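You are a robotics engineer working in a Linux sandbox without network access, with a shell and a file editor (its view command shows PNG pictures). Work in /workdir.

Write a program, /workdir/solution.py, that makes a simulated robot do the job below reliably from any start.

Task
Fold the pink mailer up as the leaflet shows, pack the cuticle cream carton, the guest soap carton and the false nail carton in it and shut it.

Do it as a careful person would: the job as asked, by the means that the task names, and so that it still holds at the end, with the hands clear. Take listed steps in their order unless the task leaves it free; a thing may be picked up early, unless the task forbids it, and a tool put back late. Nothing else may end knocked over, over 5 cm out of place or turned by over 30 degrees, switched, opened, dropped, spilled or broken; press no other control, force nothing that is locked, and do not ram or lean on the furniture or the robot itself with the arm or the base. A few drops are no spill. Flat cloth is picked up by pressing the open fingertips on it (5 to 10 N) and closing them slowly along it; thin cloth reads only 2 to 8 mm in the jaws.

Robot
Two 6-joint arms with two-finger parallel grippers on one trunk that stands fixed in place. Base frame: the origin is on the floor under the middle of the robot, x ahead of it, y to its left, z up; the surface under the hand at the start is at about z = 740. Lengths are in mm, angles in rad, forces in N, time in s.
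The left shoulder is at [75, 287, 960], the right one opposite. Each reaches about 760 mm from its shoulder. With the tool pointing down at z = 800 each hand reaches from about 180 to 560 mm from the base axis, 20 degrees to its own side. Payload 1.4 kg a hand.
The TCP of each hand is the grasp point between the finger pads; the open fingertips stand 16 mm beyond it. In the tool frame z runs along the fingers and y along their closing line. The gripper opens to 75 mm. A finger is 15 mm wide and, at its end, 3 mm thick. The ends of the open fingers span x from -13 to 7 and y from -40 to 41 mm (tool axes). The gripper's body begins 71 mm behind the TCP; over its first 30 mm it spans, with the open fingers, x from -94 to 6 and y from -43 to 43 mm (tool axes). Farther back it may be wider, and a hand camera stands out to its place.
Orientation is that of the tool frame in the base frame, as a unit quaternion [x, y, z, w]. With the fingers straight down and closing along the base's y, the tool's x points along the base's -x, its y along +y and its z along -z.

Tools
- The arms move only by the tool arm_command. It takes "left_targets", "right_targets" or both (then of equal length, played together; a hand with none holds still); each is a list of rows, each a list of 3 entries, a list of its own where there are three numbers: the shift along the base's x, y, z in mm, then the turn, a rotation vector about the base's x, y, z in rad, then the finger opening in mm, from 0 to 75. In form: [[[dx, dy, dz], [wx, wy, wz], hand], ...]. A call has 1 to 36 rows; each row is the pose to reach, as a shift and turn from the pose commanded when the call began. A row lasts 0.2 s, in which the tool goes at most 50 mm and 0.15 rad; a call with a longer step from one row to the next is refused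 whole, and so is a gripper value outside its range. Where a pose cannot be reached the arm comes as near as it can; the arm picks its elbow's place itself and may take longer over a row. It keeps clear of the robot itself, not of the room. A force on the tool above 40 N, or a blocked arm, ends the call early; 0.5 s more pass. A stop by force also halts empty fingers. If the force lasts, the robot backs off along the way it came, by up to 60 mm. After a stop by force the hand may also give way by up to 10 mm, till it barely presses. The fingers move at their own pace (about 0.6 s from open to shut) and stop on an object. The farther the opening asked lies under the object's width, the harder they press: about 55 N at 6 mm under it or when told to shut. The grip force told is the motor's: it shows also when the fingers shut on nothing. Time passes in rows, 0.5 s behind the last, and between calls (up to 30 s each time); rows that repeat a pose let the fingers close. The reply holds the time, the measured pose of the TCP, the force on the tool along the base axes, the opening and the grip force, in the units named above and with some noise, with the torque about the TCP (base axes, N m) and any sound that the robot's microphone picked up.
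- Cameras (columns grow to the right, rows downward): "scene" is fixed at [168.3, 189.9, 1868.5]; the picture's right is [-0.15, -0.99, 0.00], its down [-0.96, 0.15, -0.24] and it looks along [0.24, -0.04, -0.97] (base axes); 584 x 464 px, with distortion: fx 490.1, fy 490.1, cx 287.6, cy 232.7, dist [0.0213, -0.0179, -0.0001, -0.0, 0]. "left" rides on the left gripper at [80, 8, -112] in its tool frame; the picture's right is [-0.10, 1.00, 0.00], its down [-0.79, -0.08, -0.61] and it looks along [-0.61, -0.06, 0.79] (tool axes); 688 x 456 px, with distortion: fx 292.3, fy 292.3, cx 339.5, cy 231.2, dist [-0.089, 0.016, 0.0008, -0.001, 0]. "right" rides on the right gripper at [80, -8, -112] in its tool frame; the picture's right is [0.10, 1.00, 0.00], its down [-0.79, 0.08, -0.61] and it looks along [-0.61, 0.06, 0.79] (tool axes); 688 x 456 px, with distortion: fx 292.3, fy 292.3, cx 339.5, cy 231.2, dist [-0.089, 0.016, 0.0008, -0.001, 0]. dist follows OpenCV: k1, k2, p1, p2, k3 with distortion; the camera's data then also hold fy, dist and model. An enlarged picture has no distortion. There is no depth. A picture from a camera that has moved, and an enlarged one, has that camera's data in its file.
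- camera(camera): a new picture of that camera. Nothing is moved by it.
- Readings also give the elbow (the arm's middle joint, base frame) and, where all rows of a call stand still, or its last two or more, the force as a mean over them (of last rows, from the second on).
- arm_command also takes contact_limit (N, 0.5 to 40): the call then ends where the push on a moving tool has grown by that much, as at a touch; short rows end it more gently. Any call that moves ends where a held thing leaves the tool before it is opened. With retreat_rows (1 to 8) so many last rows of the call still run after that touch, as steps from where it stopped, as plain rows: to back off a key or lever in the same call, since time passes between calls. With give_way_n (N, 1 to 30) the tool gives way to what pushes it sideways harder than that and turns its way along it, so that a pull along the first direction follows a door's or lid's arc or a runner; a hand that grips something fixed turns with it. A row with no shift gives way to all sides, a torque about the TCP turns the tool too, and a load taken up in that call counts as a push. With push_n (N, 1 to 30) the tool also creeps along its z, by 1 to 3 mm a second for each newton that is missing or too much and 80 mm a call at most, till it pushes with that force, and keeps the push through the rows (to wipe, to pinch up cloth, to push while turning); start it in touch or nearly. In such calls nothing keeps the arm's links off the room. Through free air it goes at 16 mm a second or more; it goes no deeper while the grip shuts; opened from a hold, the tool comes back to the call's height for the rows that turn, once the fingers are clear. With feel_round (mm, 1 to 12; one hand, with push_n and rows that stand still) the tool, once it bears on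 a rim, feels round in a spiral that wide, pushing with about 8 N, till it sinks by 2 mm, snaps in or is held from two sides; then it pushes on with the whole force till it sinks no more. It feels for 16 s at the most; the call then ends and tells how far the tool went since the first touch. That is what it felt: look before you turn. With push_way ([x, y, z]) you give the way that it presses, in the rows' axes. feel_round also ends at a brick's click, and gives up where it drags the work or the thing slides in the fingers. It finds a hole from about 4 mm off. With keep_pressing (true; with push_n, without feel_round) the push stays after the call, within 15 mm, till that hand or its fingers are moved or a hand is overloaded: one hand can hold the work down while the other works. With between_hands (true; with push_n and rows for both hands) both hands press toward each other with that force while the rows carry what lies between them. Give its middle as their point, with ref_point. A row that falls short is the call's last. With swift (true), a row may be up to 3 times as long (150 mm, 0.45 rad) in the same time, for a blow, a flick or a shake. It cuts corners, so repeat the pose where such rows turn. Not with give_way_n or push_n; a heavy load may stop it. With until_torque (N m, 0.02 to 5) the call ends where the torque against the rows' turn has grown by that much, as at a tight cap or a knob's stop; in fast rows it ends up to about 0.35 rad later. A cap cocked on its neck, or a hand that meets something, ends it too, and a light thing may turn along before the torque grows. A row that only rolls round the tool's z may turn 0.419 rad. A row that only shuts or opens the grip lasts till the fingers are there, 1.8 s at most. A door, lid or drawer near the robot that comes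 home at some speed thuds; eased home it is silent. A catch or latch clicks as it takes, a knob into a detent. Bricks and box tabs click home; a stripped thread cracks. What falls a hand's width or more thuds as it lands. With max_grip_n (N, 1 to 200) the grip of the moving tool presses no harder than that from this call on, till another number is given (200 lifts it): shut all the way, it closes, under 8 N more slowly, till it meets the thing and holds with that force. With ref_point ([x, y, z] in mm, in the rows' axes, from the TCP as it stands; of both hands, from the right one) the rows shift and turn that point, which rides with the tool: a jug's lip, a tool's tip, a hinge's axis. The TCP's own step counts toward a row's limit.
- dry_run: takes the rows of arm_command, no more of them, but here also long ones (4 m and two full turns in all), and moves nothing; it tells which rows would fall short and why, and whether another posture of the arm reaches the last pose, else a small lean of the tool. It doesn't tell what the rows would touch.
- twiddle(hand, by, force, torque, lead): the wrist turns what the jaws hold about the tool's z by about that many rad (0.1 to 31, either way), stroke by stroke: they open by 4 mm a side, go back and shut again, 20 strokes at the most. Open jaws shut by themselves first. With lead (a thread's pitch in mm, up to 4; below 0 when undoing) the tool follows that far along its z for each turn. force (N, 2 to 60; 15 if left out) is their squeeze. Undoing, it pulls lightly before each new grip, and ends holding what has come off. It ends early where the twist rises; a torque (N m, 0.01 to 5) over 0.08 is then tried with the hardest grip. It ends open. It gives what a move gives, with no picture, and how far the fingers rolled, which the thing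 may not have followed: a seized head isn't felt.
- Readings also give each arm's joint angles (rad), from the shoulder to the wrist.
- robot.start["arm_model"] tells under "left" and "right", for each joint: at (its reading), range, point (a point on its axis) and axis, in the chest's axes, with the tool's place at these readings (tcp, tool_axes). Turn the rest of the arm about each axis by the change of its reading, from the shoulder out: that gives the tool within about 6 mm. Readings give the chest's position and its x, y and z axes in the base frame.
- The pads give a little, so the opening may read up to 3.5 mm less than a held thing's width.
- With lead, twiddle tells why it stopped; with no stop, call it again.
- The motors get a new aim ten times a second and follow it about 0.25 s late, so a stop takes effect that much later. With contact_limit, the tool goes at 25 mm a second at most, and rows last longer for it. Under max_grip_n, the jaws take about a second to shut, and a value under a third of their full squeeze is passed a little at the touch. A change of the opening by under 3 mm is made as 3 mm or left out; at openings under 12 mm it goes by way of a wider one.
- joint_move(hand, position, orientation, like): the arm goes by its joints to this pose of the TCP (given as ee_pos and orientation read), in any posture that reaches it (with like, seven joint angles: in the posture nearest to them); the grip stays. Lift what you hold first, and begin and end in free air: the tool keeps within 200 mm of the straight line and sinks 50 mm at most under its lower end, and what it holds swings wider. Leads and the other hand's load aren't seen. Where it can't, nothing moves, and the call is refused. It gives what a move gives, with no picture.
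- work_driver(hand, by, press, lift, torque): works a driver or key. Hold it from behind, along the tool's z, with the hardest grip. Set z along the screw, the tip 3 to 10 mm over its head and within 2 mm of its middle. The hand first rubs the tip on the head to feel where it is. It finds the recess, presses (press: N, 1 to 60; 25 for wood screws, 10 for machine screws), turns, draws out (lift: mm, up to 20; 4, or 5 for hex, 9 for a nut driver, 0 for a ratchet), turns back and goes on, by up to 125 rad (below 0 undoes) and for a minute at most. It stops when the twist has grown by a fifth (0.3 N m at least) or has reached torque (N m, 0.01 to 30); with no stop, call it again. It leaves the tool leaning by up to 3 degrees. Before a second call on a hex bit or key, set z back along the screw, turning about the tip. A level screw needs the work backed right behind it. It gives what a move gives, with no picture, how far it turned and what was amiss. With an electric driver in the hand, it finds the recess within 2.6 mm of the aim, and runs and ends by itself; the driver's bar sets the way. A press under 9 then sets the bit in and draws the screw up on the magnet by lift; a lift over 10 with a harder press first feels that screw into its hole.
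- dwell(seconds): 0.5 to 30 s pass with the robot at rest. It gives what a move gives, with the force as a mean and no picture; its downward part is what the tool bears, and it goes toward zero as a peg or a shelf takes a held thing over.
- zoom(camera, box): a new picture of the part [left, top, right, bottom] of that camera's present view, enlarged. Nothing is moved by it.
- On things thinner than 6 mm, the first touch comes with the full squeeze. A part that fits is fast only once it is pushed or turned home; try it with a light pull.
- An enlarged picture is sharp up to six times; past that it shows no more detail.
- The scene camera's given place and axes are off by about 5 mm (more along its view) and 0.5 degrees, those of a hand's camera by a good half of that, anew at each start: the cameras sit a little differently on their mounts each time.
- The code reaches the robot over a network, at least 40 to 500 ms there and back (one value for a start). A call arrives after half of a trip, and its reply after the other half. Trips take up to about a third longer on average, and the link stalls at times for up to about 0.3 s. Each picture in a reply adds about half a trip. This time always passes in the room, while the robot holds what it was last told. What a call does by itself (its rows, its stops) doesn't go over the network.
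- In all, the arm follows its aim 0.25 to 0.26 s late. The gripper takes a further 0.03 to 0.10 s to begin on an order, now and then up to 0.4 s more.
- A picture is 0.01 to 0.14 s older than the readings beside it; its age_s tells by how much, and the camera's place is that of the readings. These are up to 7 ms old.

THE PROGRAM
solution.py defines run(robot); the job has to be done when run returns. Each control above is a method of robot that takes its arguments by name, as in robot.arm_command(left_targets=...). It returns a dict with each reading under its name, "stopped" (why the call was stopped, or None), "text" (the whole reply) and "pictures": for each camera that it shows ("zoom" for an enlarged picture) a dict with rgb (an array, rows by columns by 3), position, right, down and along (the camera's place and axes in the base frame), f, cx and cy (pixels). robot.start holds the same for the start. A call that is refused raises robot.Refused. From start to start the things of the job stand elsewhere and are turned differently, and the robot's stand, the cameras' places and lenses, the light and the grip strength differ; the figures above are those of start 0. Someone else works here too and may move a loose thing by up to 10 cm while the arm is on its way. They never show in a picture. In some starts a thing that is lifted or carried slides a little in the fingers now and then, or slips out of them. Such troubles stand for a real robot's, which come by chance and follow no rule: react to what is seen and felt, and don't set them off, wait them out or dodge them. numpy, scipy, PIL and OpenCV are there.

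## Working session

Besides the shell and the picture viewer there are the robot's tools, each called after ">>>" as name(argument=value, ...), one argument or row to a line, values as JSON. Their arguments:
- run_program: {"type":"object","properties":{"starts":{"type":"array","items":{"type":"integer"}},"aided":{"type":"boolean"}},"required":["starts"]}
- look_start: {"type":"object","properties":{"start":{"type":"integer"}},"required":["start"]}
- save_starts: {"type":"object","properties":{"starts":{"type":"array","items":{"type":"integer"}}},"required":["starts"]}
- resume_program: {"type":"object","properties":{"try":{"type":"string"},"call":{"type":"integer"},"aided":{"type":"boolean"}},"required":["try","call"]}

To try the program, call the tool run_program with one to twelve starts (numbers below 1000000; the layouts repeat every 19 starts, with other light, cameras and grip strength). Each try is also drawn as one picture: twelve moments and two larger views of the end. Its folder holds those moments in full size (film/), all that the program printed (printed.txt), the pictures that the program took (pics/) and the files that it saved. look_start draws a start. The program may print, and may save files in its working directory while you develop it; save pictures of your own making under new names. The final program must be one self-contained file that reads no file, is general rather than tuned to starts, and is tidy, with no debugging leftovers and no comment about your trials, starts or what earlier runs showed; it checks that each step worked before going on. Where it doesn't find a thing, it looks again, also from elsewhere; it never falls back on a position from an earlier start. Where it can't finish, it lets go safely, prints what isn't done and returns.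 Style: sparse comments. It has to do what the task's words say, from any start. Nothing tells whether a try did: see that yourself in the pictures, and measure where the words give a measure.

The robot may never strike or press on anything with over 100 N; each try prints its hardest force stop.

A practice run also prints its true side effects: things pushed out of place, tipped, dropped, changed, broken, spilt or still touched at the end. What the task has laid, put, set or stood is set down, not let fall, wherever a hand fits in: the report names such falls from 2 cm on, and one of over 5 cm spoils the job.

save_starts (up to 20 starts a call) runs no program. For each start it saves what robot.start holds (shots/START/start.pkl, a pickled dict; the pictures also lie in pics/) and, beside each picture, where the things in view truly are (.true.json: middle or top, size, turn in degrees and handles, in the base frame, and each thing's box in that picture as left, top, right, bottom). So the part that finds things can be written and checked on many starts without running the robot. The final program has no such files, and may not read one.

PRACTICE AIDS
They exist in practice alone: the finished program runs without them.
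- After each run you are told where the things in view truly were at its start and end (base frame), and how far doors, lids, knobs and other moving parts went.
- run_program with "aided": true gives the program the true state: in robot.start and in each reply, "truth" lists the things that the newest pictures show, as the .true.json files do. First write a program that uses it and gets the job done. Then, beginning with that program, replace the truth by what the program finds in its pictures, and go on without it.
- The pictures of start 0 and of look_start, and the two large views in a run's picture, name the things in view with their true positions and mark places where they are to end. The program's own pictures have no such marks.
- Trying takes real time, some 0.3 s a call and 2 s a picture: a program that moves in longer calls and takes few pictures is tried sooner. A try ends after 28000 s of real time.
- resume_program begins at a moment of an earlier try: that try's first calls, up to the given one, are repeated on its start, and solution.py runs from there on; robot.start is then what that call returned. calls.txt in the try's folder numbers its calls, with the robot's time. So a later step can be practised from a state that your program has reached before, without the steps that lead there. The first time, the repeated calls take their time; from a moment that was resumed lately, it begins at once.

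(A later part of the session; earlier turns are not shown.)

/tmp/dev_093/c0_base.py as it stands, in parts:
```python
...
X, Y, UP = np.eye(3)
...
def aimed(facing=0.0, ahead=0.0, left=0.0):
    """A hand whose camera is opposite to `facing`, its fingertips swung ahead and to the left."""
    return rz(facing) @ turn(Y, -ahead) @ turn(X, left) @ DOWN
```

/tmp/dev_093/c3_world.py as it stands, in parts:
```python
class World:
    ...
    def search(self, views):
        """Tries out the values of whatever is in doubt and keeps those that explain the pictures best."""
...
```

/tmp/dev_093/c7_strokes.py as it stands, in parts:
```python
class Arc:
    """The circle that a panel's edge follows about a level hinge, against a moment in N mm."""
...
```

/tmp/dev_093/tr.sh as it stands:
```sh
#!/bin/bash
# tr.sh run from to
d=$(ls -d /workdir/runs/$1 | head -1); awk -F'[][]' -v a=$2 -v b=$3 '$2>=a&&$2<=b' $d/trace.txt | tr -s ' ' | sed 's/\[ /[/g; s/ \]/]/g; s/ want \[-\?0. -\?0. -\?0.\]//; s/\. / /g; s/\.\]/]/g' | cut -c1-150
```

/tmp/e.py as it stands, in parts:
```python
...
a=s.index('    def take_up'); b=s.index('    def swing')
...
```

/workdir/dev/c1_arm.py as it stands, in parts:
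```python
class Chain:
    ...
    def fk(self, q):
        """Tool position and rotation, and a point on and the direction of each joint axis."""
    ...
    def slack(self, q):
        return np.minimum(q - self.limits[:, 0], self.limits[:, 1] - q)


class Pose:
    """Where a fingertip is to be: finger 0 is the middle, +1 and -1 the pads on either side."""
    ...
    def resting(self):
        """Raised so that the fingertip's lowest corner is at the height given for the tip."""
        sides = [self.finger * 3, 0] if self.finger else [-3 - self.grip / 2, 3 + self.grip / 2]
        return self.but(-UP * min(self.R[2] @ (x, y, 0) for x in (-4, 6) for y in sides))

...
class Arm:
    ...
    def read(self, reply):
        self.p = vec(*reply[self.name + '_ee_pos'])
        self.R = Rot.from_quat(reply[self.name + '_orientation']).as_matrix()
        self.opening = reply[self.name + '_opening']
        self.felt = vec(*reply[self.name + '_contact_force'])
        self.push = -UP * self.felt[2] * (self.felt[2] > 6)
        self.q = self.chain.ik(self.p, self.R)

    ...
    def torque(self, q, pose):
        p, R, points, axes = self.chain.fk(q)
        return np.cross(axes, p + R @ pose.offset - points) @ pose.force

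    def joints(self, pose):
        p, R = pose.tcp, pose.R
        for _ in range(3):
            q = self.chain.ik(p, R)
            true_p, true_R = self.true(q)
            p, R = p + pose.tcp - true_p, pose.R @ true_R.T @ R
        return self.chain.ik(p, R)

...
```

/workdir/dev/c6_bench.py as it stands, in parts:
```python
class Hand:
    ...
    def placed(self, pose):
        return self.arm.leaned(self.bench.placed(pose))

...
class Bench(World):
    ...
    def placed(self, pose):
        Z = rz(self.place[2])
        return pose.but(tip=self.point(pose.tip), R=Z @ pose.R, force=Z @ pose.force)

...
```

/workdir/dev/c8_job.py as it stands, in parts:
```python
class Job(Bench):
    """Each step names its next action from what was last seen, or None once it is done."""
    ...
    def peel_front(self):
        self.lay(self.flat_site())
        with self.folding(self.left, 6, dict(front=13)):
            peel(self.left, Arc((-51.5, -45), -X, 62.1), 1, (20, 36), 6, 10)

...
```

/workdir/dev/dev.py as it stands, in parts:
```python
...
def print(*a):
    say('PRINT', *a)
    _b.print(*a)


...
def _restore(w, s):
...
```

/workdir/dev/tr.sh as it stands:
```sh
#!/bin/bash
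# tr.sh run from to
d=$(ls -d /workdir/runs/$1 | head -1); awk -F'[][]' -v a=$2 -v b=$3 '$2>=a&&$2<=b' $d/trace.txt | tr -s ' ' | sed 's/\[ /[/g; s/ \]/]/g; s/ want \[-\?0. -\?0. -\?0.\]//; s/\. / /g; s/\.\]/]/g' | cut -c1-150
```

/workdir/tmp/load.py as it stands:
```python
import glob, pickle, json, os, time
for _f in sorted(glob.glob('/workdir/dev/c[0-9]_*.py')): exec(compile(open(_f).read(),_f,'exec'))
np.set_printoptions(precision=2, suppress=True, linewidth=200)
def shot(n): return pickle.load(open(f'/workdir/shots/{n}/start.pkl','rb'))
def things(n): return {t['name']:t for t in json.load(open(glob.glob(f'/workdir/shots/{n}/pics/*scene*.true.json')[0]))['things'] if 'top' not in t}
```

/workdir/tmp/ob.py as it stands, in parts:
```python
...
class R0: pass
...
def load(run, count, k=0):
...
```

>>> run_program(
  starts=[1,2,3,4,6,7,8,9],
  aided=true,
)

```text
start 1: the program ran to its end; ended at 473 s after 257 calls; force stops 0; side effects: none; picture: runs/095_start1/film.png
truly, at the start (base frame, mm): pink mailer middle [401.0, 115.0, 741.0], turned -65.0 degrees; cuticle cream carton middle [411.0, -260.0, 753.0], turned 120.0 degrees; pink mailer top [405.0, 117.0, 743.0], turned -65.0 degrees; guest soap carton middle [359.0, -290.0, 752.0], turned 120.0 degrees; false nail carton middle [305.0, -320.0, 752.0], turned 120.0 degrees; pink mailer front wall middle [326.0, 81.0, 741.0], turned to 0.0 degrees (shut 90.0, open 0.0); pink mailer right front ear middle [372.0, -17.0, 741.0], turned to -0.0 degrees (shut 90.0, open 0.0); pink mailer left front ear middle [282.0, 179.0, 741.0], turned to -0.0 degrees (shut 90.0, open 0.0); gift tray middle [359.0, -290.0, 746.0], turned 120.0 degrees; pink mailer right outer wall middle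 [451.0, 6.0, 741.0], turned to -0.0 degrees (shut 90.0, open 0.0); pink mailer right wall top middle [466.0, -25.0, 741.0], turned to -0.0 degrees (shut 90.0, open 0.0); pink mailer left outer wall middle [351.0, 224.0, 741.0], turned to -0.0 degrees (shut 90.0, open 0.0); pink mailer right inner wall middle [480.0, -56.0, 741.0], turned to -0.0 degrees (shut 90.0, open 0.0); pink mailer left wall top middle [336.0, 256.0, 741.0], turned to -0.0 degrees (shut 90.0, open 0.0); pink mailer back wall middle [477.0, 150.0, 741.0], turned to -0.0 degrees (shut 90.0, open 0.0); pink mailer right back ear middle [520.0, 52.0, 741.0], turned to 0.0 degrees (shut 90.0, open 0.0)
truly, at the end (base frame, mm): pink mailer middle [338.0, 267.0, 742.0], turned -104.0 degrees; cuticle cream carton middle [411.0, -260.0, 753.0], turned 120.0 degrees; pink mailer top [341.0, 266.0, 743.0], turned -104.0 degrees; guest soap carton middle [359.0, -290.0, 752.0], turned 120.0 degrees; false nail carton middle [305.0, -320.0, 752.0], turned 120.0 degrees; gift tray middle [359.0, -290.0, 746.0], turned 120.0 degrees; pink mailer left inner wall middle [382.0, 451.0, 742.0], turned to 0.0 degrees (shut 90.0, open 0.0); pink mailer left front ear middle [284.0, 391.0, 742.0], turned to 0.0 degrees (shut 90.0, open 0.0); folded purple t-shirt middle [456.0, -612.0, 769.0], turned -89.0 degrees; folded purple t-shirt middle [462.0, -608.0, 749.0], turned -91.0 degrees; pink mailer left wall top middle [374.0, 418.0, 742.0], turned to -0.0 degrees (shut 90.0, open 0.0); pink mailer left outer wall middle [366.0, 384.0, 742.0], turned to 0.0 degrees (shut 90.0, open 0.0); pink mailer front wall middle [257.0, 287.0, 742.0], turned to 0.0 degrees (shut 90.0, open 0.0); pink mailer left back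 ear middle [442.0, 352.0, 742.0], turned to 0.0 degrees (shut 90.0, open 0.0)
truly, parts that move: pink mailer front wall turns from 90 (shut) to 0 (open) degrees: 0 at the start, 0 to 0 on the way, 0 at the end; pink mailer right front ear turns from 90 (shut) to 0 (open) degrees: -0 at the start, -0 to -0 on the way, 0 at the end; pink mailer left front ear turns from 90 (shut) to 0 (open) degrees: -0 at the start, -0 to -0 on the way, 0 at the end; pink mailer right outer wall turns from 90 (shut) to 0 (open) degrees: -0 at the start, -0 to -0 on the way, 0 at the end; pink mailer right wall top turns from 90 (shut) to 0 (open) degrees: -0 at the start, -0 to -0 on the way, -0 at the end; pink mailer left outer wall turns from 90 (shut) to 0 (open) degrees: -0 at the start, -0 to -0 on the way, 0 at the end; pink mailer right inner wall turns from 90 (shut) to 0 (open) degrees: -0 at the start, -0 to -0 on the way, 0 at the end; pink mailer left wall top turns from 90 (shut) to 0 (open) degrees: -0 at the start, -0 to -0 on the way, -0 at the end
Trying again: out of reach.
Trying again: out of reach.
Trying again: out of reach.
Trying again: out of reach.
Stopped: peel front failed four times. Not done: standing up the back wall; standing up the front wall; folding the left side; folding the right side; packing the cuticle cream carton; packing the guest soap carton; packing the false nail carton; folding the wings and shutting the lid.

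start 2: the program ran to its end; ended at 1327 s after 875 calls; force stops 1, the hardest at 40 N; side effects: none; picture: runs/095_start2/film.png
truly, at the start (base frame, mm): pink mailer middle [436.0, 195.0, 741.0], turned -128.0 degrees; cuticle cream carton middle [444.0, -216.0, 753.0], turned -91.0 degrees; pink mailer top [439.0, 192.0, 743.0], turned -128.0 degrees; guest soap carton middle [504.0, -217.0, 752.0], turned -91.0 degrees; false nail carton middle [566.0, -218.0, 752.0], turned -91.0 degrees; pink mailer right front ear middle [305.0, 161.0, 741.0], turned to -0.0 degrees (shut 90.0, open 0.0); pink mailer right outer wall middle [361.0, 101.0, 741.0], turned to -0.0 degrees (shut 90.0, open 0.0); pink mailer right wall top middle [339.0, 74.0, 741.0], turned to -0.0 degrees (shut 90.0, open 0.0); pink mailer right inner wall middle [318.0, 47.0, 741.0], turned to -0.0 degrees (shut 90.0, open 0.0); pink mailer right back ear middle [433.0, 60.0, 741.0], turned to 0.0 degrees (shut 90.0, open 0.0); pink mailer front wall middle [371.0, 246.0, 741.0], turned to 0.0 degrees (shut 90.0, open 0.0); folded purple t-shirt middle [506.0, -563.0, 769.0], turned -89.0 degrees; folded purple t-shirt middle [512.0, -558.0, 749.0], turned -91.0 degrees; pink mailer back wall middle [501.0, 143.0, 741.0], turned to -0.0 degrees (shut 90.0, open 0.0); pink mailer right lid wing middle [502.0, 14.0, 741.0], turned to 0.0 degrees (shut 90.0, open 0.0); pink mailer left front ear middle [439.0, 330.0, 741.0], turned to -0.0 degrees (shut 90.0, open 0.0)
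truly, at the end (base frame, mm): pink mailer middle [349.0, 158.0, 741.0], turned -98.0 degrees; cuticle cream carton middle [385.0, 156.0, 752.0], turned -98.0 degrees; pink mailer top [353.0, 157.0, 743.0], turned -98.0 degrees; guest soap carton middle [338.0, 115.0, 751.0], turned -98.0 degrees; false nail carton middle [349.0, 184.0, 751.0], turned -98.0 degrees; folded purple t-shirt middle [506.0, -563.0, 769.0], turned -89.0 degrees; folded purple t-shirt middle [512.0, -558.0, 749.0], turned -91.0 degrees; gift tray middle [504.0, -217.0, 746.0], turned -91.0 degrees; pink mailer left wall top middle [360.0, 242.0, 804.0], turned to 93.3 degrees (shut 90.0, open 0.0); pink mailer left outer wall middle [361.0, 246.0, 773.0], turned to 89.6 degrees (shut 90.0, open 0.0); pink mailer left inner wall middle [360.0, 239.0, 773.0], turned to 86.0 degrees (shut 90.0, open 0.0); pink mailer left lid wing middle [360.0, 234.0, 779.0], turned to 89.0 degrees (shut 90.0, open 0.0)
truly, parts that move: pink mailer right front ear turns from 90 (shut) to 0 (open) degrees: -0 at the start, -39.4 to 164.4 on the way, 89.4 at the end; pink mailer right outer wall turns from 90 (shut) to 0 (open) degrees: -0 at the start, -0.1 to 90.4 on the way, 89.6 at the end; pink mailer right wall top turns from 90 (shut) to 0 (open) degrees: -0 at the start, -3.4 to 99.5 on the way, 94.7 at the end; pink mailer right inner wall turns from 90 (shut) to 0 (open) degrees: -0 at the start, -0.2 to 110.2 on the way, 84.7 at the end; pink mailer right back ear turns from 90 (shut) to 0 (open) degrees: 0 at the start, -48.6 to 171.2 on the way, 89.5 at the end; pink mailer front wall turns from 90 (shut) to 0 (open) degrees: 0 at the start, 0 to 151.7 on the way, 89.2 at the end; pink mailer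 back wall turns from 90 (shut) to 0 (open) degrees: -0 at the start, -0 to 155.8 on the way, 91.2 at the end; pink mailer right lid wing turns from 90 (shut) to 0 (open) degrees: 0 at the start, 0 to 172 on the way, 89 at the end

start 3: the program ran to its end; ended at 1424 s after 879 calls; force stops 0; side effects: none; picture: runs/095_start3/film.png
truly, at the start (base frame, mm): pink mailer middle [420.0, 247.0, 741.0], turned -68.0 degrees; cuticle cream carton middle [464.0, -187.0, 753.0], turned -30.0 degrees; pink mailer top [424.0, 249.0, 743.0], turned -68.0 degrees; guest soap carton middle [494.0, -135.0, 752.0], turned -30.0 degrees; false nail carton middle [524.0, -81.0, 752.0], turned -30.0 degrees; folded purple t-shirt middle [506.0, -463.0, 769.0], turned -89.0 degrees; folded purple t-shirt middle [512.0, -458.0, 749.0], turned -91.0 degrees; pink mailer front wall middle [344.0, 216.0, 741.0], turned to 0.0 degrees (shut 90.0, open 0.0); pink mailer right front ear middle [386.0, 117.0, 741.0], turned to -0.0 degrees (shut 90.0, open 0.0); pink mailer left front ear middle [304.0, 316.0, 741.0], turned to -0.0 degrees (shut 90.0, open 0.0); pink mailer right outer wall middle [466.0, 136.0, 741.0], turned to -0.0 degrees (shut 90.0, open 0.0); pink mailer right wall top middle [479.0, 104.0, 741.0], turned to -0.0 degrees (shut 90.0, open 0.0); pink mailer left outer wall middle [375.0, 358.0, 741.0], turned to -0.0 degrees (shut 90.0, open 0.0); pink mailer right inner wall middle [492.0, 73.0, 741.0], turned to -0.0 degrees (shut 90.0, open 0.0); pink mailer back wall middle [497.0, 279.0, 741.0], turned to -0.0 degrees (shut 90.0, open 0.0); pink mailer left wall top middle [361.0, 391.0, 741.0], turned to -0.0 degrees (shut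 90.0, open 0.0)
truly, at the end (base frame, mm): pink mailer middle [346.0, 147.0, 741.0], turned -98.0 degrees; cuticle cream carton middle [382.0, 142.0, 752.0], turned 81.0 degrees; pink mailer top [350.0, 146.0, 743.0], turned -98.0 degrees; guest soap carton middle [336.0, 103.0, 751.0], turned 81.0 degrees; false nail carton middle [347.0, 178.0, 751.0], turned 82.0 degrees; folded purple t-shirt middle [506.0, -463.0, 769.0], turned -89.0 degrees; folded purple t-shirt middle [512.0, -458.0, 749.0], turned -91.0 degrees; gift tray middle [494.0, -135.0, 746.0], turned -30.0 degrees; pink mailer left wall top middle [358.0, 231.0, 804.0], turned to 92.9 degrees (shut 90.0, open 0.0); pink mailer left outer wall middle [359.0, 234.0, 773.0], turned to 89.6 degrees (shut 90.0, open 0.0); pink mailer left inner wall middle [358.0, 227.0, 774.0], turned to 86.4 degrees (shut 90.0, open 0.0); pink mailer left lid wing middle [358.0, 223.0, 779.0], turned to 89.0 degrees (shut 90.0, open 0.0)
truly, parts that move: pink mailer front wall turns from 90 (shut) to 0 (open) degrees: 0 at the start, 0 to 157.3 on the way, 89.2 at the end; pink mailer right front ear turns from 90 (shut) to 0 (open) degrees: -0 at the start, -52 to 163.3 on the way, 89.4 at the end; pink mailer left front ear turns from 90 (shut) to 0 (open) degrees: -0 at the start, -52 to 167.6 on the way, 89.5 at the end; pink mailer right outer wall turns from 90 (shut) to 0 (open) degrees: -0 at the start, -0.3 to 90.4 on the way, 89.6 at the end; pink mailer right wall top turns from 90 (shut) to 0 (open) degrees: -0 at the start, -2 to 99.7 on the way, 94.5 at the end; pink mailer left outer wall turns from 90 (shut) to 0 (open) degrees: -0 at the start, -0.1 to 90.4 on the way, 89.6 at the end; pink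 mailer right inner wall turns from 90 (shut) to 0 (open) degrees: -0 at the start, -0 to 109.4 on the way, 84.8 at the end; pink mailer back wall turns from 90 (shut) to 0 (open) degrees: -0 at the start, -0.4 to 158.3 on the way, 91.2 at the end

start 4: the program ran to its end; ended at 1332 s after 885 calls; force stops 0; side effects: none; picture: runs/095_start4/film.png
truly, at the start (base frame, mm): pink mailer middle [378.0, 148.0, 741.0], turned -47.0 degrees; cuticle cream carton middle [421.0, -310.0, 753.0], turned -9.0 degrees; pink mailer top [381.0, 151.0, 743.0], turned -47.0 degrees; guest soap carton middle [430.0, -250.0, 752.0], turned -9.0 degrees; false nail carton middle [440.0, -189.0, 752.0], turned -9.0 degrees; gift tray middle [430.0, -250.0, 746.0], turned -9.0 degrees; pink mailer front wall middle [317.0, 92.0, 741.0], turned to 0.0 degrees (shut 90.0, open 0.0); pink mailer left front ear middle [245.0, 172.0, 741.0], turned to -0.0 degrees (shut 90.0, open 0.0); pink mailer right front ear middle [390.0, 14.0, 741.0], turned to -0.0 degrees (shut 90.0, open 0.0); pink mailer left outer wall middle [296.0, 236.0, 741.0], turned to -0.0 degrees (shut 90.0, open 0.0); pink mailer right outer wall middle [459.0, 60.0, 741.0], turned to -0.0 degrees (shut 90.0, open 0.0); pink mailer left wall top middle [273.0, 262.0, 741.0], turned to -0.0 degrees (shut 90.0, open 0.0); pink mailer right wall top middle [482.0, 34.0, 741.0], turned to -0.0 degrees (shut 90.0, open 0.0); pink mailer back wall middle [439.0, 204.0, 741.0], turned to -0.0 degrees (shut 90.0, open 0.0); pink mailer left inner wall middle [250.0, 287.0, 741.0], turned to -0.0 degrees (shut 90.0, open 0.0); pink mailer right inner wall middle [505.0, 9.0, 741.0], turned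 to -0.0 degrees (shut 90.0, open 0.0)
truly, at the end (base frame, mm): pink mailer middle [344.0, 141.0, 741.0], turned -100.0 degrees; cuticle cream carton middle [379.0, 140.0, 752.0], turned 83.0 degrees; pink mailer top [348.0, 140.0, 743.0], turned -100.0 degrees; guest soap carton middle [332.0, 97.0, 751.0], turned 80.0 degrees; false nail carton middle [344.0, 173.0, 751.0], turned 80.0 degrees; folded purple t-shirt middle [406.0, -562.0, 769.0], turned -89.0 degrees; folded purple t-shirt middle [412.0, -558.0, 749.0], turned -91.0 degrees; gift tray middle [430.0, -250.0, 746.0], turned -9.0 degrees; pink mailer left wall top middle [359.0, 224.0, 804.0], turned to 93.3 degrees (shut 90.0, open 0.0); pink mailer left outer wall middle [360.0, 228.0, 773.0], turned to 89.6 degrees (shut 90.0, open 0.0); pink mailer left inner wall middle [358.0, 221.0, 773.0], turned to 86.1 degrees (shut 90.0, open 0.0); pink mailer left lid wing middle [359.0, 215.0, 779.0], turned to 92.9 degrees (shut 90.0, open 0.0)
truly, parts that move: pink mailer front wall turns from 90 (shut) to 0 (open) degrees: 0 at the start, 0 to 158.5 on the way, 89.2 at the end; pink mailer left front ear turns from 90 (shut) to 0 (open) degrees: -0 at the start, -55.8 to 166.3 on the way, 89.4 at the end; pink mailer right front ear turns from 90 (shut) to 0 (open) degrees: -0 at the start, -55.8 to 163.3 on the way, 89.4 at the end; pink mailer left outer wall turns from 90 (shut) to 0 (open) degrees: -0 at the start, -0.1 to 90.4 on the way, 89.6 at the end; pink mailer right outer wall turns from 90 (shut) to 0 (open) degrees: -0 at the start, -0.1 to 90.4 on the way, 89.6 at the end; pink mailer left wall top turns from 90 (shut) to 0 (open) degrees: -0 at the start, -4.1 to 99 on the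 way, 93.3 at the end; pink mailer right wall top turns from 90 (shut) to 0 (open) degrees: -0 at the start, -0.3 to 99.6 on the way, 94.6 at the end; pink mailer back wall turns from 90 (shut) to 0 (open) degrees: -0 at the start, -0.4 to 155.9 on the way, 91.2 at the end

start 6: the program ran to its end; ended at 1461 s after 951 calls; force stops 1, the hardest at 42 N; side effects: none; picture: runs/095_start6/film.png
truly, at the start (base frame, mm): pink mailer middle [379.0, 259.0, 741.0], turned -62.0 degrees; cuticle cream carton middle [352.0, -106.0, 753.0], turned -114.0 degrees; pink mailer top [382.0, 260.0, 743.0], turned -62.0 degrees; guest soap carton middle [407.0, -130.0, 752.0], turned -114.0 degrees; false nail carton middle [463.0, -155.0, 752.0], turned -114.0 degrees; pink mailer front wall middle [306.0, 219.0, 741.0], turned to 0.0 degrees (shut 90.0, open 0.0); pink mailer right front ear middle [358.0, 125.0, 741.0], turned to -0.0 degrees (shut 90.0, open 0.0); folded purple t-shirt middle [406.0, -462.0, 769.0], turned -89.0 degrees; pink mailer right outer wall middle [436.0, 153.0, 741.0], turned to -0.0 degrees (shut 90.0, open 0.0); folded purple t-shirt middle [412.0, -458.0, 749.0], turned -91.0 degrees; pink mailer left front ear middle [256.0, 314.0, 741.0], turned to -0.0 degrees (shut 90.0, open 0.0); pink mailer right wall top middle [452.0, 122.0, 741.0], turned to -0.0 degrees (shut 90.0, open 0.0); pink mailer back wall middle [452.0, 298.0, 741.0], turned to -0.0 degrees (shut 90.0, open 0.0); pink mailer left outer wall middle [321.0, 364.0, 741.0], turned to -0.0 degrees (shut 90.0, open 0.0); pink mailer right back ear middle [501.0, 203.0, 741.0], turned to 0.0 degrees (shut 90.0, open 0.0); pink mailer right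 inner wall middle [468.0, 92.0, 741.0], turned to -0.0 degrees (shut 90.0, open 0.0)
truly, at the end (base frame, mm): pink mailer middle [341.0, 142.0, 741.0], turned -98.0 degrees; cuticle cream carton middle [377.0, 138.0, 752.0], turned -97.0 degrees; pink mailer top [345.0, 142.0, 743.0], turned -98.0 degrees; guest soap carton middle [330.0, 101.0, 751.0], turned -98.0 degrees; false nail carton middle [341.0, 170.0, 751.0], turned -98.0 degrees; folded purple t-shirt middle [406.0, -462.0, 769.0], turned -89.0 degrees; folded purple t-shirt middle [412.0, -458.0, 749.0], turned -91.0 degrees; gift tray middle [407.0, -130.0, 746.0], turned -114.0 degrees; pink mailer left wall top middle [353.0, 227.0, 804.0], turned to 93.0 degrees (shut 90.0, open 0.0); pink mailer left outer wall middle [353.0, 230.0, 773.0], turned to 89.6 degrees (shut 90.0, open 0.0); pink mailer left inner wall middle [352.0, 223.0, 773.0], turned to 86.3 degrees (shut 90.0, open 0.0); pink mailer left lid wing middle [353.0, 218.0, 779.0], turned to 90.6 degrees (shut 90.0, open 0.0)
truly, parts that move: pink mailer front wall turns from 90 (shut) to 0 (open) degrees: 0 at the start, 0 to 159.5 on the way, 89.2 at the end; pink mailer right front ear turns from 90 (shut) to 0 (open) degrees: -0 at the start, -59.6 to 164 on the way, 89.4 at the end; pink mailer right outer wall turns from 90 (shut) to 0 (open) degrees: -0 at the start, -0.1 to 90.4 on the way, 89.6 at the end; pink mailer left front ear turns from 90 (shut) to 0 (open) degrees: -0 at the start, -59.6 to 172 on the way, 89.4 at the end; pink mailer right wall top turns from 90 (shut) to 0 (open) degrees: -0 at the start, -1.5 to 99.6 on the way, 94.7 at the end; pink mailer back wall turns from 90 (shut) to 0 (open) degrees: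 -0 at the start, -0.5 to 156.2 on the way, 91.2 at the end; pink mailer left outer wall turns from 90 (shut) to 0 (open) degrees: -0 at the start, -0.1 to 90.4 on the way, 89.6 at the end; pink mailer right back ear turns from 90 (shut) to 0 (open) degrees: 0 at the start, -50.6 to 169.4 on the way, 89.5 at the end
Trying again: stopped in row 4 (left hand): the force on the tool passed its limit at 42 N (the readings are from after the stop); the commanded pose is now the measured one.

start 7: the program ran to its end; ended at 1448 s after 801 calls; force stops 0; side effects: none; picture: runs/095_start7/film.png
truly, at the start (base frame, mm): pink mailer middle [463.0, 207.0, 741.0], turned -104.0 degrees; cuticle cream carton middle [336.0, -147.0, 753.0], turned -79.0 degrees; pink mailer top [466.0, 206.0, 743.0], turned -104.0 degrees; guest soap carton middle [395.0, -136.0, 752.0], turned -79.0 degrees; false nail carton middle [456.0, -124.0, 752.0], turned -79.0 degrees; pink mailer front wall middle [382.0, 227.0, 741.0], turned to 0.0 degrees (shut 90.0, open 0.0); gift tray middle [395.0, -136.0, 746.0], turned -79.0 degrees; pink mailer right front ear middle [358.0, 122.0, 741.0], turned to -0.0 degrees (shut 90.0, open 0.0); pink mailer left front ear middle [408.0, 331.0, 741.0], turned to -0.0 degrees (shut 90.0, open 0.0); pink mailer right outer wall middle [435.0, 91.0, 741.0], turned to -0.0 degrees (shut 90.0, open 0.0); pink mailer right wall top middle [426.0, 57.0, 741.0], turned to -0.0 degrees (shut 90.0, open 0.0); pink mailer right inner wall middle [418.0, 24.0, 741.0], turned to -0.0 degrees (shut 90.0, open 0.0); pink mailer left outer wall middle [491.0, 324.0, 741.0], turned to -0.0 degrees (shut 90.0, open 0.0); pink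 mailer back wall middle [543.0, 188.0, 741.0], turned to -0.0 degrees (shut 90.0, open 0.0); pink mailer left wall top middle [499.0, 358.0, 741.0], turned to -0.0 degrees (shut 90.0, open 0.0); pink mailer right back ear middle [517.0, 84.0, 741.0], turned to 0.0 degrees (shut 90.0, open 0.0)
truly, at the end (base frame, mm): pink mailer middle [350.0, 159.0, 741.0], turned -98.0 degrees; cuticle cream carton middle [386.0, 158.0, 752.0], turned -98.0 degrees; pink mailer top [353.0, 159.0, 743.0], turned -98.0 degrees; guest soap carton middle [336.0, 113.0, 751.0], turned -98.0 degrees; false nail carton middle [347.0, 191.0, 751.0], turned -98.0 degrees; folded purple t-shirt middle [506.0, -463.0, 769.0], turned -89.0 degrees; folded purple t-shirt middle [512.0, -458.0, 749.0], turned -91.0 degrees; gift tray middle [395.0, -136.0, 746.0], turned -79.0 degrees; pink mailer left wall top middle [361.0, 244.0, 804.0], turned to 92.8 degrees (shut 90.0, open 0.0); pink mailer left outer wall middle [362.0, 247.0, 773.0], turned to 89.6 degrees (shut 90.0, open 0.0); pink mailer left inner wall middle [361.0, 240.0, 774.0], turned to 86.5 degrees (shut 90.0, open 0.0); pink mailer left lid wing middle [362.0, 235.0, 779.0], turned to 91.3 degrees (shut 90.0, open 0.0)
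truly, parts that move: pink mailer front wall turns from 90 (shut) to 0 (open) degrees: 0 at the start, 0 to 161.6 on the way, 89.3 at the end; pink mailer right front ear turns from 90 (shut) to 0 (open) degrees: -0 at the start, -68.1 to 163.9 on the way, 89.4 at the end; pink mailer left front ear turns from 90 (shut) to 0 (open) degrees: -0 at the start, -68.1 to 165.7 on the way, 89.4 at the end; pink mailer right outer wall turns from 90 (shut) to 0 (open) degrees: -0 at the start, -0.1 to 90.4 on the way, 89.6 at the end; pink mailer right wall top turns from 90 (shut) to 0 (open) degrees: -0 at the start, -4.5 to 99.5 on the way, 94.6 at the end; pink mailer right inner wall turns from 90 (shut) to 0 (open) degrees: -0 at the start, -0 to 109.4 on the way, 84.7 at the end; pink mailer left outer wall turns from 90 (shut) to 0 (open) degrees: -0 at the start, -0.1 to 90.4 on the way, 89.6 at the end; pink mailer back wall turns from 90 (shut) to 0 (open) degrees: -0 at the start, -0.1 to 158.8 on the way, 91.1 at the end

start 8: the program ran to its end; ended at 337 s after 208 calls; force stops 0; side effects: none; picture: runs/095_start8/film.png
truly, at the start (base frame, mm): pink mailer middle [336.0, 212.0, 741.0], turned -100.0 degrees; cuticle cream carton middle [249.0, -123.0, 753.0], turned -97.0 degrees; pink mailer top [340.0, 211.0, 743.0], turned -100.0 degrees; guest soap carton middle [309.0, -131.0, 752.0], turned -97.0 degrees; false nail carton middle [370.0, -139.0, 752.0], turned -97.0 degrees; gift tray middle [309.0, -131.0, 746.0], turned -97.0 degrees; pink mailer right inner wall middle [304.0, 26.0, 741.0], turned to -0.0 degrees (shut 90.0, open 0.0); pink mailer front wall middle [254.0, 226.0, 741.0], turned to 0.0 degrees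 (shut 90.0, open 0.0); pink mailer right wall top middle [309.0, 59.0, 741.0], turned to -0.0 degrees (shut 90.0, open 0.0); pink mailer right front ear middle [237.0, 120.0, 741.0], turned to -0.0 degrees (shut 90.0, open 0.0); pink mailer right outer wall middle [315.0, 94.0, 741.0], turned to -0.0 degrees (shut 90.0, open 0.0); pink mailer left front ear middle [274.0, 332.0, 741.0], turned to -0.0 degrees (shut 90.0, open 0.0); pink mailer back wall middle [418.0, 198.0, 741.0], turned to -0.0 degrees (shut 90.0, open 0.0); pink mailer right back ear middle [398.0, 92.0, 741.0], turned to 0.0 degrees (shut 90.0, open 0.0); pink mailer left outer wall middle [356.0, 330.0, 741.0], turned to -0.0 degrees (shut 90.0, open 0.0); pink mailer left wall top middle [362.0, 365.0, 741.0], turned to -0.0 degrees (shut 90.0, open 0.0)
truly, at the end (base frame, mm): pink mailer middle [337.0, 249.0, 742.0], turned -105.0 degrees; cuticle cream carton middle [249.0, -123.0, 753.0], turned -97.0 degrees; pink mailer top [341.0, 248.0, 743.0], turned -105.0 degrees; guest soap carton middle [309.0, -131.0, 752.0], turned -97.0 degrees; false nail carton middle [370.0, -139.0, 752.0], turned -97.0 degrees; folded purple t-shirt middle [356.0, -462.0, 769.0], turned -89.0 degrees; folded purple t-shirt middle [362.0, -458.0, 749.0], turned -91.0 degrees; pink mailer left front ear middle [287.0, 375.0, 742.0], turned to 0.0 degrees (shut 90.0, open 0.0); pink mailer left inner wall middle [387.0, 431.0, 742.0], turned to 0.0 degrees (shut 90.0, open 0.0); pink mailer left wall top middle [378.0, 399.0, 742.0], turned to 0.0 degrees (shut 90.0, open 0.0); pink mailer left outer wall middle [369.0, 365.0, 742.0], turned to 0.0 degrees (shut 90.0, open 0.0); gift tray middle [309.0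, -131.0, 746.0], turned -97.0 degrees; pink mailer front wall middle [257.0, 271.0, 742.0], turned to 0.0 degrees (shut 90.0, open 0.0); pink mailer left back ear middle [444.0, 331.0, 742.0], turned to 0.0 degrees (shut 90.0, open 0.0)
truly, parts that move: pink mailer right inner wall turns from 90 (shut) to 0 (open) degrees: -0 at the start, -0 to -0 on the way, 0 at the end; pink mailer front wall turns from 90 (shut) to 0 (open) degrees: 0 at the start, 0 to 0 on the way, 0 at the end; pink mailer right wall top turns from 90 (shut) to 0 (open) degrees: -0 at the start, -0 to -0 on the way, -0 at the end; pink mailer right front ear turns from 90 (shut) to 0 (open) degrees: -0 at the start, -0 to -0 on the way, 0 at the end; pink mailer right outer wall turns from 90 (shut) to 0 (open) degrees: -0 at the start, -0 to -0 on the way, 0 at the end; pink mailer left front ear turns from 90 (shut) to 0 (open) degrees: -0 at the start, -0 to -0 on the way, 0 at the end; pink mailer back wall turns from 90 (shut) to 0 (open) degrees: -0 at the start, -0 to -0 on the way, -0 at the end; pink mailer right back ear turns from 90 (shut) to 0 (open) degrees: 0 at the start, 0 to 0 on the way, 0 at the end
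Trying again: out of reach.
Trying again: out of reach.
Trying again: out of reach.
Trying again: out of reach.
Stopped: peel front failed four times. Not done: standing up the back wall; standing up the front wall; folding the left side; folding the right side; packing the cuticle cream carton; packing the guest soap carton; packing the false nail carton; folding the wings and shutting the lid.

start 9: the program ran to its end; ended at 1486 s after 877 calls; force stops 0; side effects: none; picture: runs/095_start9/film.png
truly, at the start (base frame, mm): pink mailer middle [278.0, 152.0, 741.0], turned -94.0 degrees; cuticle cream carton middle [451.0, -162.0, 753.0], turned 88.0 degrees; pink mailer top [282.0, 152.0, 743.0], turned -94.0 degrees; guest soap carton middle [391.0, -160.0, 752.0], turned 88.0 degrees; false nail carton middle [329.0, -158.0, 752.0], turned 88.0 degrees; gift tray middle [391.0, -160.0, 746.0], turned 88.0 degrees; pink mailer right outer wall middle [270.0, 32.0, 741.0], turned to -0.0 degrees (shut 90.0, open 0.0); pink mailer right front ear middle [189.0, 51.0, 741.0], turned to -0.0 degrees (shut 90.0, open 0.0); pink mailer right wall top middle [267.0, -3.0, 741.0], turned to -0.0 degrees (shut 90.0, open 0.0); pink mailer right inner wall middle [264.0, -36.0, 741.0], turned to -0.0 degrees (shut 90.0, open 0.0); pink mailer right back ear middle [352.0, 39.0, 741.0], turned to 0.0 degrees (shut 90.0, open 0.0); pink mailer front wall middle [196.0, 158.0, 741.0], turned to 0.0 degrees (shut 90.0, open 0.0); pink mailer back wall middle [361.0, 146.0, 741.0], turned to -0.0 degrees (shut 90.0, open 0.0); pink mailer right lid wing middle [435.0, 40.0, 741.0], turned to 0.0 degrees (shut 90.0, open 0.0); pink mailer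 lid middle [442.0, 140.0, 741.0], turned to -0.0 degrees (shut 90.0, open 0.0); pink mailer left front ear middle [205.0, 265.0, 741.0], turned to -0.0 degrees (shut 90.0, open 0.0)
truly, at the end (base frame, mm): pink mailer middle [333.0, 138.0, 741.0], turned -100.0 degrees; cuticle cream carton middle [370.0, 136.0, 752.0], turned 81.0 degrees; pink mailer top [337.0, 137.0, 743.0], turned -100.0 degrees; guest soap carton middle [321.0, 99.0, 751.0], turned 81.0 degrees; false nail carton middle [336.0, 167.0, 751.0], turned 81.0 degrees; folded purple t-shirt middle [356.0, -462.0, 769.0], turned -89.0 degrees; folded purple t-shirt middle [362.0, -458.0, 749.0], turned -91.0 degrees; gift tray middle [391.0, -160.0, 746.0], turned 88.0 degrees; pink mailer left wall top middle [348.0, 222.0, 804.0], turned to 93.6 degrees (shut 90.0, open 0.0); pink mailer left outer wall middle [348.0, 225.0, 773.0], turned to 89.6 degrees (shut 90.0, open 0.0); pink mailer left inner wall middle [347.0, 218.0, 773.0], turned to 85.7 degrees (shut 90.0, open 0.0); pink mailer left lid wing middle [347.0, 211.0, 779.0], turned to 95.0 degrees (shut 90.0, open 0.0)
truly, parts that move: pink mailer right outer wall turns from 90 (shut) to 0 (open) degrees: -0 at the start, -0.1 to 90.4 on the way, 89.6 at the end; pink mailer right front ear turns from 90 (shut) to 0 (open) degrees: -0 at the start, -56.7 to 164.1 on the way, 89.4 at the end; pink mailer right wall top turns from 90 (shut) to 0 (open) degrees: -0 at the start, -0.3 to 99.5 on the way, 94.7 at the end; pink mailer right inner wall turns from 90 (shut) to 0 (open) degrees: -0 at the start, -0 to 110.2 on the way, 84.7 at the end; pink mailer right back ear turns from 90 (shut) to 0 (open) degrees: 0 at the start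, -67.6 to 169.7 on the way, 89.5 at the end; pink mailer front wall turns from 90 (shut) to 0 (open) degrees: 0 at the start, 0 to 158.5 on the way, 89.2 at the end; pink mailer back wall turns from 90 (shut) to 0 (open) degrees: -0 at the start, -0.6 to 161.4 on the way, 91.2 at the end; pink mailer right lid wing turns from 90 (shut) to 0 (open) degrees: 0 at the start, 0 to 172 on the way, 89 at the end
```

```bash
cd /workdir
cat > dev/sum.py <<'E'
import sys,glob,pickle,re,os,numpy as np
for d in sorted(glob.glob('/workdir/runs/'+sys.argv[1]+'*'),key=lambda d:int(d.split('start')[-1])):
    log=open(d+'/log.txt').read()
    acts=re.findall(r'== (\S+)',log)
    rep=[f'{a}x{acts.count(a)}' for a in dict.fromkeys(acts) if acts.count(a)>1 or a.startswith('right_')]
    s=pickle.load(open(sorted(glob.glob(d+'/obs/*'),key=lambda f:int(f.split('_')[-1][:-4]))[-1],'rb')); T=s['truth']
    out=' '.join(f"{n}={T[n][1]['now']:.0f}" for n in ('lid','flap','wingL','wingR','innerL','innerR') if n in T)
    if 'pink mailer' in T:
        m=T['pink mailer'][1]; a=np.radians(m['yaw']+90); R=np.array([[np.cos(a),-np.sin(a),0],[np.sin(a),np.cos(a),0],[0,0,1]])
        for c in s['cartons']:
            if c['name'] in T:
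                n,t=T[c['name']]; p=(np.array(t['centre'])-[*m['centre'][:2],740])@R
                if abs(p[:2]).max()<100: out+=f" {c['colour'][0]}({p[0]:.0f},{p[1]:.0f},{p[2]:.0f})"+(f"t{t['tilt']}" if t['tilt']>1 else '')
    print(os.path.basename(d),(re.findall(r'END (t=\d+)',log) or ['-'])[0],acts[-1],out,' '.join(rep),'REJ',log.count('REJECTED'),'clicks',len(re.findall('heard.*click',log)))
    for l in log.split('\n'):
        if re.search('PRINT|out of reach|stopped in|Traceback',l): print('    ',re.sub(r'\s+',' ',re.sub(r'\(the readings.*|; the commanded.*|, approached as far as the arm can','',l))[:int(os.environ.get('W',230))])
E
python3 dev/sum.py 095
```

```text
095_start1 t=473 peel_front lid=0 flap=0 wingL=0 wingR=0 innerL=0 innerR=0 peel_frontx5 REJ 0 clicks 0
     [172] land<peel left hand out of reach: row 3 (row 3: the arm would meet the robot's body; short by 6.0 mm and 0.017 rad)
     [172] PRINT Trying again: out of reach.
     [197] land<peel left hand out of reach: row 5 (row 5: the arm would meet the robot's body; short by 3.0 mm and 0.017 rad)
     [197] PRINT Trying again: out of reach.
     [218] land<peel left hand out of reach: row 5 (row 5: the arm would meet the robot's body; short by 3.0 mm and 0.017 rad)
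     [218] PRINT Trying again: out of reach.
     [244] land<peel left hand out of reach: row 5 (row 5: the arm would meet the robot's body; short by 3.0 mm and 0.017 rad)
     [244] PRINT Trying again: out of reach.
     [245] back_out<clear left hand out of reach: row 4 (row 4: the arm would meet the robot's body; short by 3.0 mm and 0.0 rad)
     [255] PRINT Stopped: peel front failed four times. Not done: standing up the back wall; standing up the front wall; folding the left side; folding the right side; packing the cuticle cream carton; packing the guest soap carton; pa
095_start2 t=1327 shut lid=91 flap=88 wingL=89 wingR=89 innerL=86 innerR=85 g(36,3,12) o(-5,-44,11) p(-4,26,11) right_frontx1 right_backx1 raise_side_-1x2 REJ 1 clicks 2
     [263] overbend<force_front stopped in row 2 (left hand): the force on the tool passed its limit a
     [625] roll_side<lock_side stopped in row 4 (right hand): the held thing left the tool; the comma
     [824] go<survey left hand out of reach: row 27 (row 27: the arm would meet the other arm; short by 5.0 mm and 0.105 rad)
095_start3 t=1424 shut lid=91 flap=88 wingL=89 wingR=90 innerL=86 innerR=85 g(36,0,12) o(-4,-45,11) p(-3,31,11) peel_frontx2 right_backx1 REJ 0 clicks 2
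     [434] roll_side<lock_side stopped in row 4 (left hand): the held thing left the tool; the comman
095_start4 t=1332 shut lid=91 flap=88 wingL=93 wingR=89 innerL=86 innerR=85 g(35,5,12) o(-4,-45,11) p(-6,32,11) peel_frontx2 right_backx1 REJ 0 clicks 2
     [830] go<survey left hand out of reach: row 25 (row 25: the arm would meet the other arm; short by 4.0 mm and 0.087 rad)
095_start6 t=1461 shut lid=91 flap=88 wingL=91 wingR=89 innerL=86 innerR=85 g(36,1,12) o(-5,-42,11) p(-4,28,11) right_backx2 peel_side_1x2 peel_side_-1x2 raise_side_-1x2 REJ 0 clicks 2
     [371] peel<peel_side stopped in row 4 (left hand): the force on the tool passed its limit a
     [372] PRINT Trying again: stopped in row 4 (left hand): the force on the tool passed its limit at 42 N 
     [490] roll_side<lock_side stopped in row 4 (left hand): the held thing left the tool; the comman
     [701] roll_side<lock_side stopped in row 4 (right hand): the held thing left the tool; the comma
     [898] go<survey left hand out of reach: row 25 (row 25: the arm would meet the other arm; short by 4.0 mm and 0.105 rad)
095_start7 t=1448 shut lid=91 flap=88 wingL=91 wingR=89 innerL=86 innerR=85 g(36,4,12) o(-7,-48,11) p(-7,31,11) right_backx1 REJ 0 clicks 2
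     [398] roll_side<lock_side stopped in row 4 (left hand): the held thing left the tool; the comman
     [750] go<survey left hand out of reach: row 27 (row 27: the arm would meet the other arm; short by 3.0 mm and 0.052 rad)
095_start8 t=337 peel_front lid=0 flap=0 wingL=0 wingR=0 innerL=0 innerR=0 peel_frontx5 REJ 0 clicks 0
     [128] land<peel left hand out of reach: row 5 (row 5: the arm would meet the robot's body; short by 5.0 mm and 0.017 rad)
     [128] PRINT Trying again: out of reach.
     [149] land<peel left hand out of reach: row 5 (row 5: the arm would meet the robot's body; short by 5.0 mm and 0.017 rad)
     [149] PRINT Trying again: out of reach.
     [173] land<peel left hand out of reach: row 5 (row 5: the arm would meet the robot's body; short by 5.0 mm and 0.017 rad)
     [173] PRINT Trying again: out of reach.
     [195] land<peel left hand out of reach: row 5 (row 5: the arm would meet the robot's body; short by 5.0 mm and 0.017 rad)
     [195] PRINT Trying again: out of reach.
     [206] PRINT Stopped: peel front failed four times. Not done: standing up the back wall; standing up the front wall; folding the left side; folding the right side; packing the cuticle cream carton; packing the guest soap carton; pa
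095_start9 t=1486 shut lid=91 flap=88 wingL=95 wingR=89 innerL=86 innerR=85 g(37,4,12) o(-5,-40,11) p(-2,29,11) peel_frontx2 right_frontx1 right_backx1 REJ 0 clicks 2
```

```bash
cd /workdir; cat > tmp/t.py <<'E'
exec(open('/workdir/tmp/ob.py').read().split("if __name__")[0])
for d in sorted(glob.glob('/workdir/runs/095_*'))+sorted(glob.glob('/workdir/runs/093_*')):
    run=d.split('/')[-1]
    r=R0(); r.start=pickle.load(open(d+'/start.pkl','rb')); w=Job(r)
    _restore(w,pickle.load(open(sorted(glob.glob(d+'/ck/*peel_front*'))[0],'rb')))
    out=''
    for y in (-45,40):
        arc=Arc((-51.5,y),-X,62.1); foot=arc.pivot-arc.out*6+UP*1.4
        pose=w.left.placed(Pose(foot,arc.aimed(1,3),75,-1,-UP*15).resting()); a=w.left.arm
        q=a.joints(pose); p,R,pts,_=a.chain.fk(q+(a.GIVE+a.FLEX)*a.torque(q,pose))
        out+=f' | tcp {p.round()} wrist {pts[3].round()} slack {a.chain.slack(q).round(2)}'
    print(run[:11],w.place.round(),out)
E
python3 tmp/t.py; for s in 3 4 9; do grep -A3 "== peel_front" runs/095_start$s/log.txt | grep -o "front=[^ ]*" | tr '\n' ' '; echo; done; bash dev/tr.sh 095_start8 118 130
```

```text
095_start1 [339. 263. -14.]  | tcp [224. 253. 757.] wrist [ 224.  284. 1001.] slack [2.68 1.62 0.2  1.38 1.52 0.67] | tcp [243. 339. 756.] wrist [ 245.  365. 1000.] slack [2.25 1.72 0.32 1.35 1.53 1.1 ]
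095_start2 [340. 258. -15.]  | tcp [227. 259. 754.] wrist [233. 293. 997.] slack [2.62 1.67 0.23 1.36 1.52 0.69] | tcp [249. 342. 753.] wrist [256. 374. 995.] slack [2.22 1.78 0.37 1.32 1.51 1.09]
095_start3 [344. 259. -14.]  | tcp [236. 247. 754.] wrist [243. 283. 997.] slack [2.68 1.7  0.27 1.34 1.51 0.59] | tcp [257. 330. 754.] wrist [264. 364. 996.] slack [2.28 1.78 0.39 1.3  1.5  0.99]
095_start4 [339. 260. -15.]  | tcp [229. 247. 754.] wrist [242. 281. 996.] slack [2.69 1.7  0.27 1.32 1.52 0.65] | tcp [252. 327. 753.] wrist [265. 362. 995.] slack [2.29 1.79 0.39 1.28 1.5  1.04]
095_start6 [341. 262. -13.]  | tcp [226. 247. 753.] wrist [237. 274. 996.] slack [2.73 1.69 0.25 1.32 1.5  0.54] | tcp [243. 327. 753.] wrist [257. 356. 996.] slack [2.31 1.76 0.35 1.28 1.51 0.96]
095_start7 [349. 261. -14.]  | tcp [244. 260. 755.] wrist [252. 297. 996.] slack [2.6  1.72 0.3  1.34 1.5  0.69] | tcp [266. 343. 754.] wrist [273. 378. 996.] slack [2.23 1.77 0.44 1.28 1.49 1.06]
095_start8 [342. 254. -15.]  | tcp [224. 239. 759.] wrist [ 218.  277. 1001.] slack [2.73 1.6  0.18 1.42 1.51 0.61] | tcp [247. 327. 758.] wrist [ 240.  357. 1001.] slack [2.27 1.69 0.29 1.39 1.49 1.06]
095_start9 [341. 255. -16.]  | tcp [229. 242. 753.] wrist [252. 272. 995.] slack [2.73 1.74 0.31 1.27 1.54 0.64] | tcp [253. 319. 753.] wrist [276. 353. 994.] slack [2.34 1.78 0.42 1.23 1.52 1.02]
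093_start11 [342. 261. -15.]  | tcp [226. 248. 753.] wrist [236. 275. 996.] slack [2.72 1.69 0.24 1.35 1.5  0.62] | tcp [247. 330. 752.] wrist [260. 356. 996.] slack [2.31 1.77 0.36 1.31 1.52 1.04]
093_start16 [340. 260. -13.]  | tcp [237. 249. 753.] wrist [242. 283. 996.] slack [2.68 1.7  0.27 1.38 1.52 0.7 ] | tcp [256. 336. 753.] wrist [262. 366. 996.] slack [2.27 1.78 0.38 1.33 1.5  1.11]
093_start17 [344. 273. -13.]  | tcp [237. 268. 754.] wrist [247. 297. 997.] slack [2.6  1.71 0.28 1.32 1.51 0.71] | tcp [256. 349. 754.] wrist [268. 378. 997.] slack [2.22 1.79 0.43 1.27 1.53 1.08]
093_start5 [345. 260. -14.]  | tcp [250. 253. 753.] wrist [261. 290. 995.] slack [2.63 1.76 0.34 1.31 1.5  0.6 ] | tcp [272. 335. 753.] wrist [281. 372. 994.] slack [2.27 1.75 0.47 1.26 1.49 0.97]
front=4~0/4 front=12~0/12 
front=10~0/11 
front=5~0/5 front=11~0/12 
[118] go<park r tip [122.7 -665.1 191.1] err [-2.8 -0.4 1.1] F [1.2 0.1 -1.1] g 75.0 
[120] go<approach l tip [-45.4 -45.7 40.5] err [0.1 -0.7 -2.3] F [1.4 1.2 -0.7] g 75.0 
[123] approach<peel l tip [-46.4 -45.7 40.8] err [-0.9 -0.7 -2] F [0.1 -0.4 -2] g 75.0 
[124] settle<approach l tip [-45.5 -44.6 42.2] err [0 0.4 -0.6] F [-0.1 -0 -1.2] g 75.0 
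[125] land<peel l tip [-47 -43.9 10.9] err [-1.5 1.1 0.1] F [0.9 -0.1 1.2] g 75.0 
[126] settle<land l tip [-44.8 -44.9 10.8] err [0.7 0.1 -0] F [-1 1.6 0.1] g 75.0 
[127] land<peel l tip [-44 -45.4 2.9] err [1.5 -0.4 0.1] F [1.6 2.2 9.8] g 74.9 
[128] land<peel l tip [-45.2 -44.5 1.9] err [-2.6 0.9 -1.7] want [0 0 -15] F [1.7 0.6 9.9] g 74.8 
[129] back_out<clear l tip [-48.6 -44.5 42.8] err [-3.7 0.2 0] F [-0.6 -0.6 -1] g 75.0 
[130] go<park l tip [-198.4 304.2 189.9] err [-1.2 -0.6 -0.1] F [-1 -4.3 -1.4] g 75.0 
```

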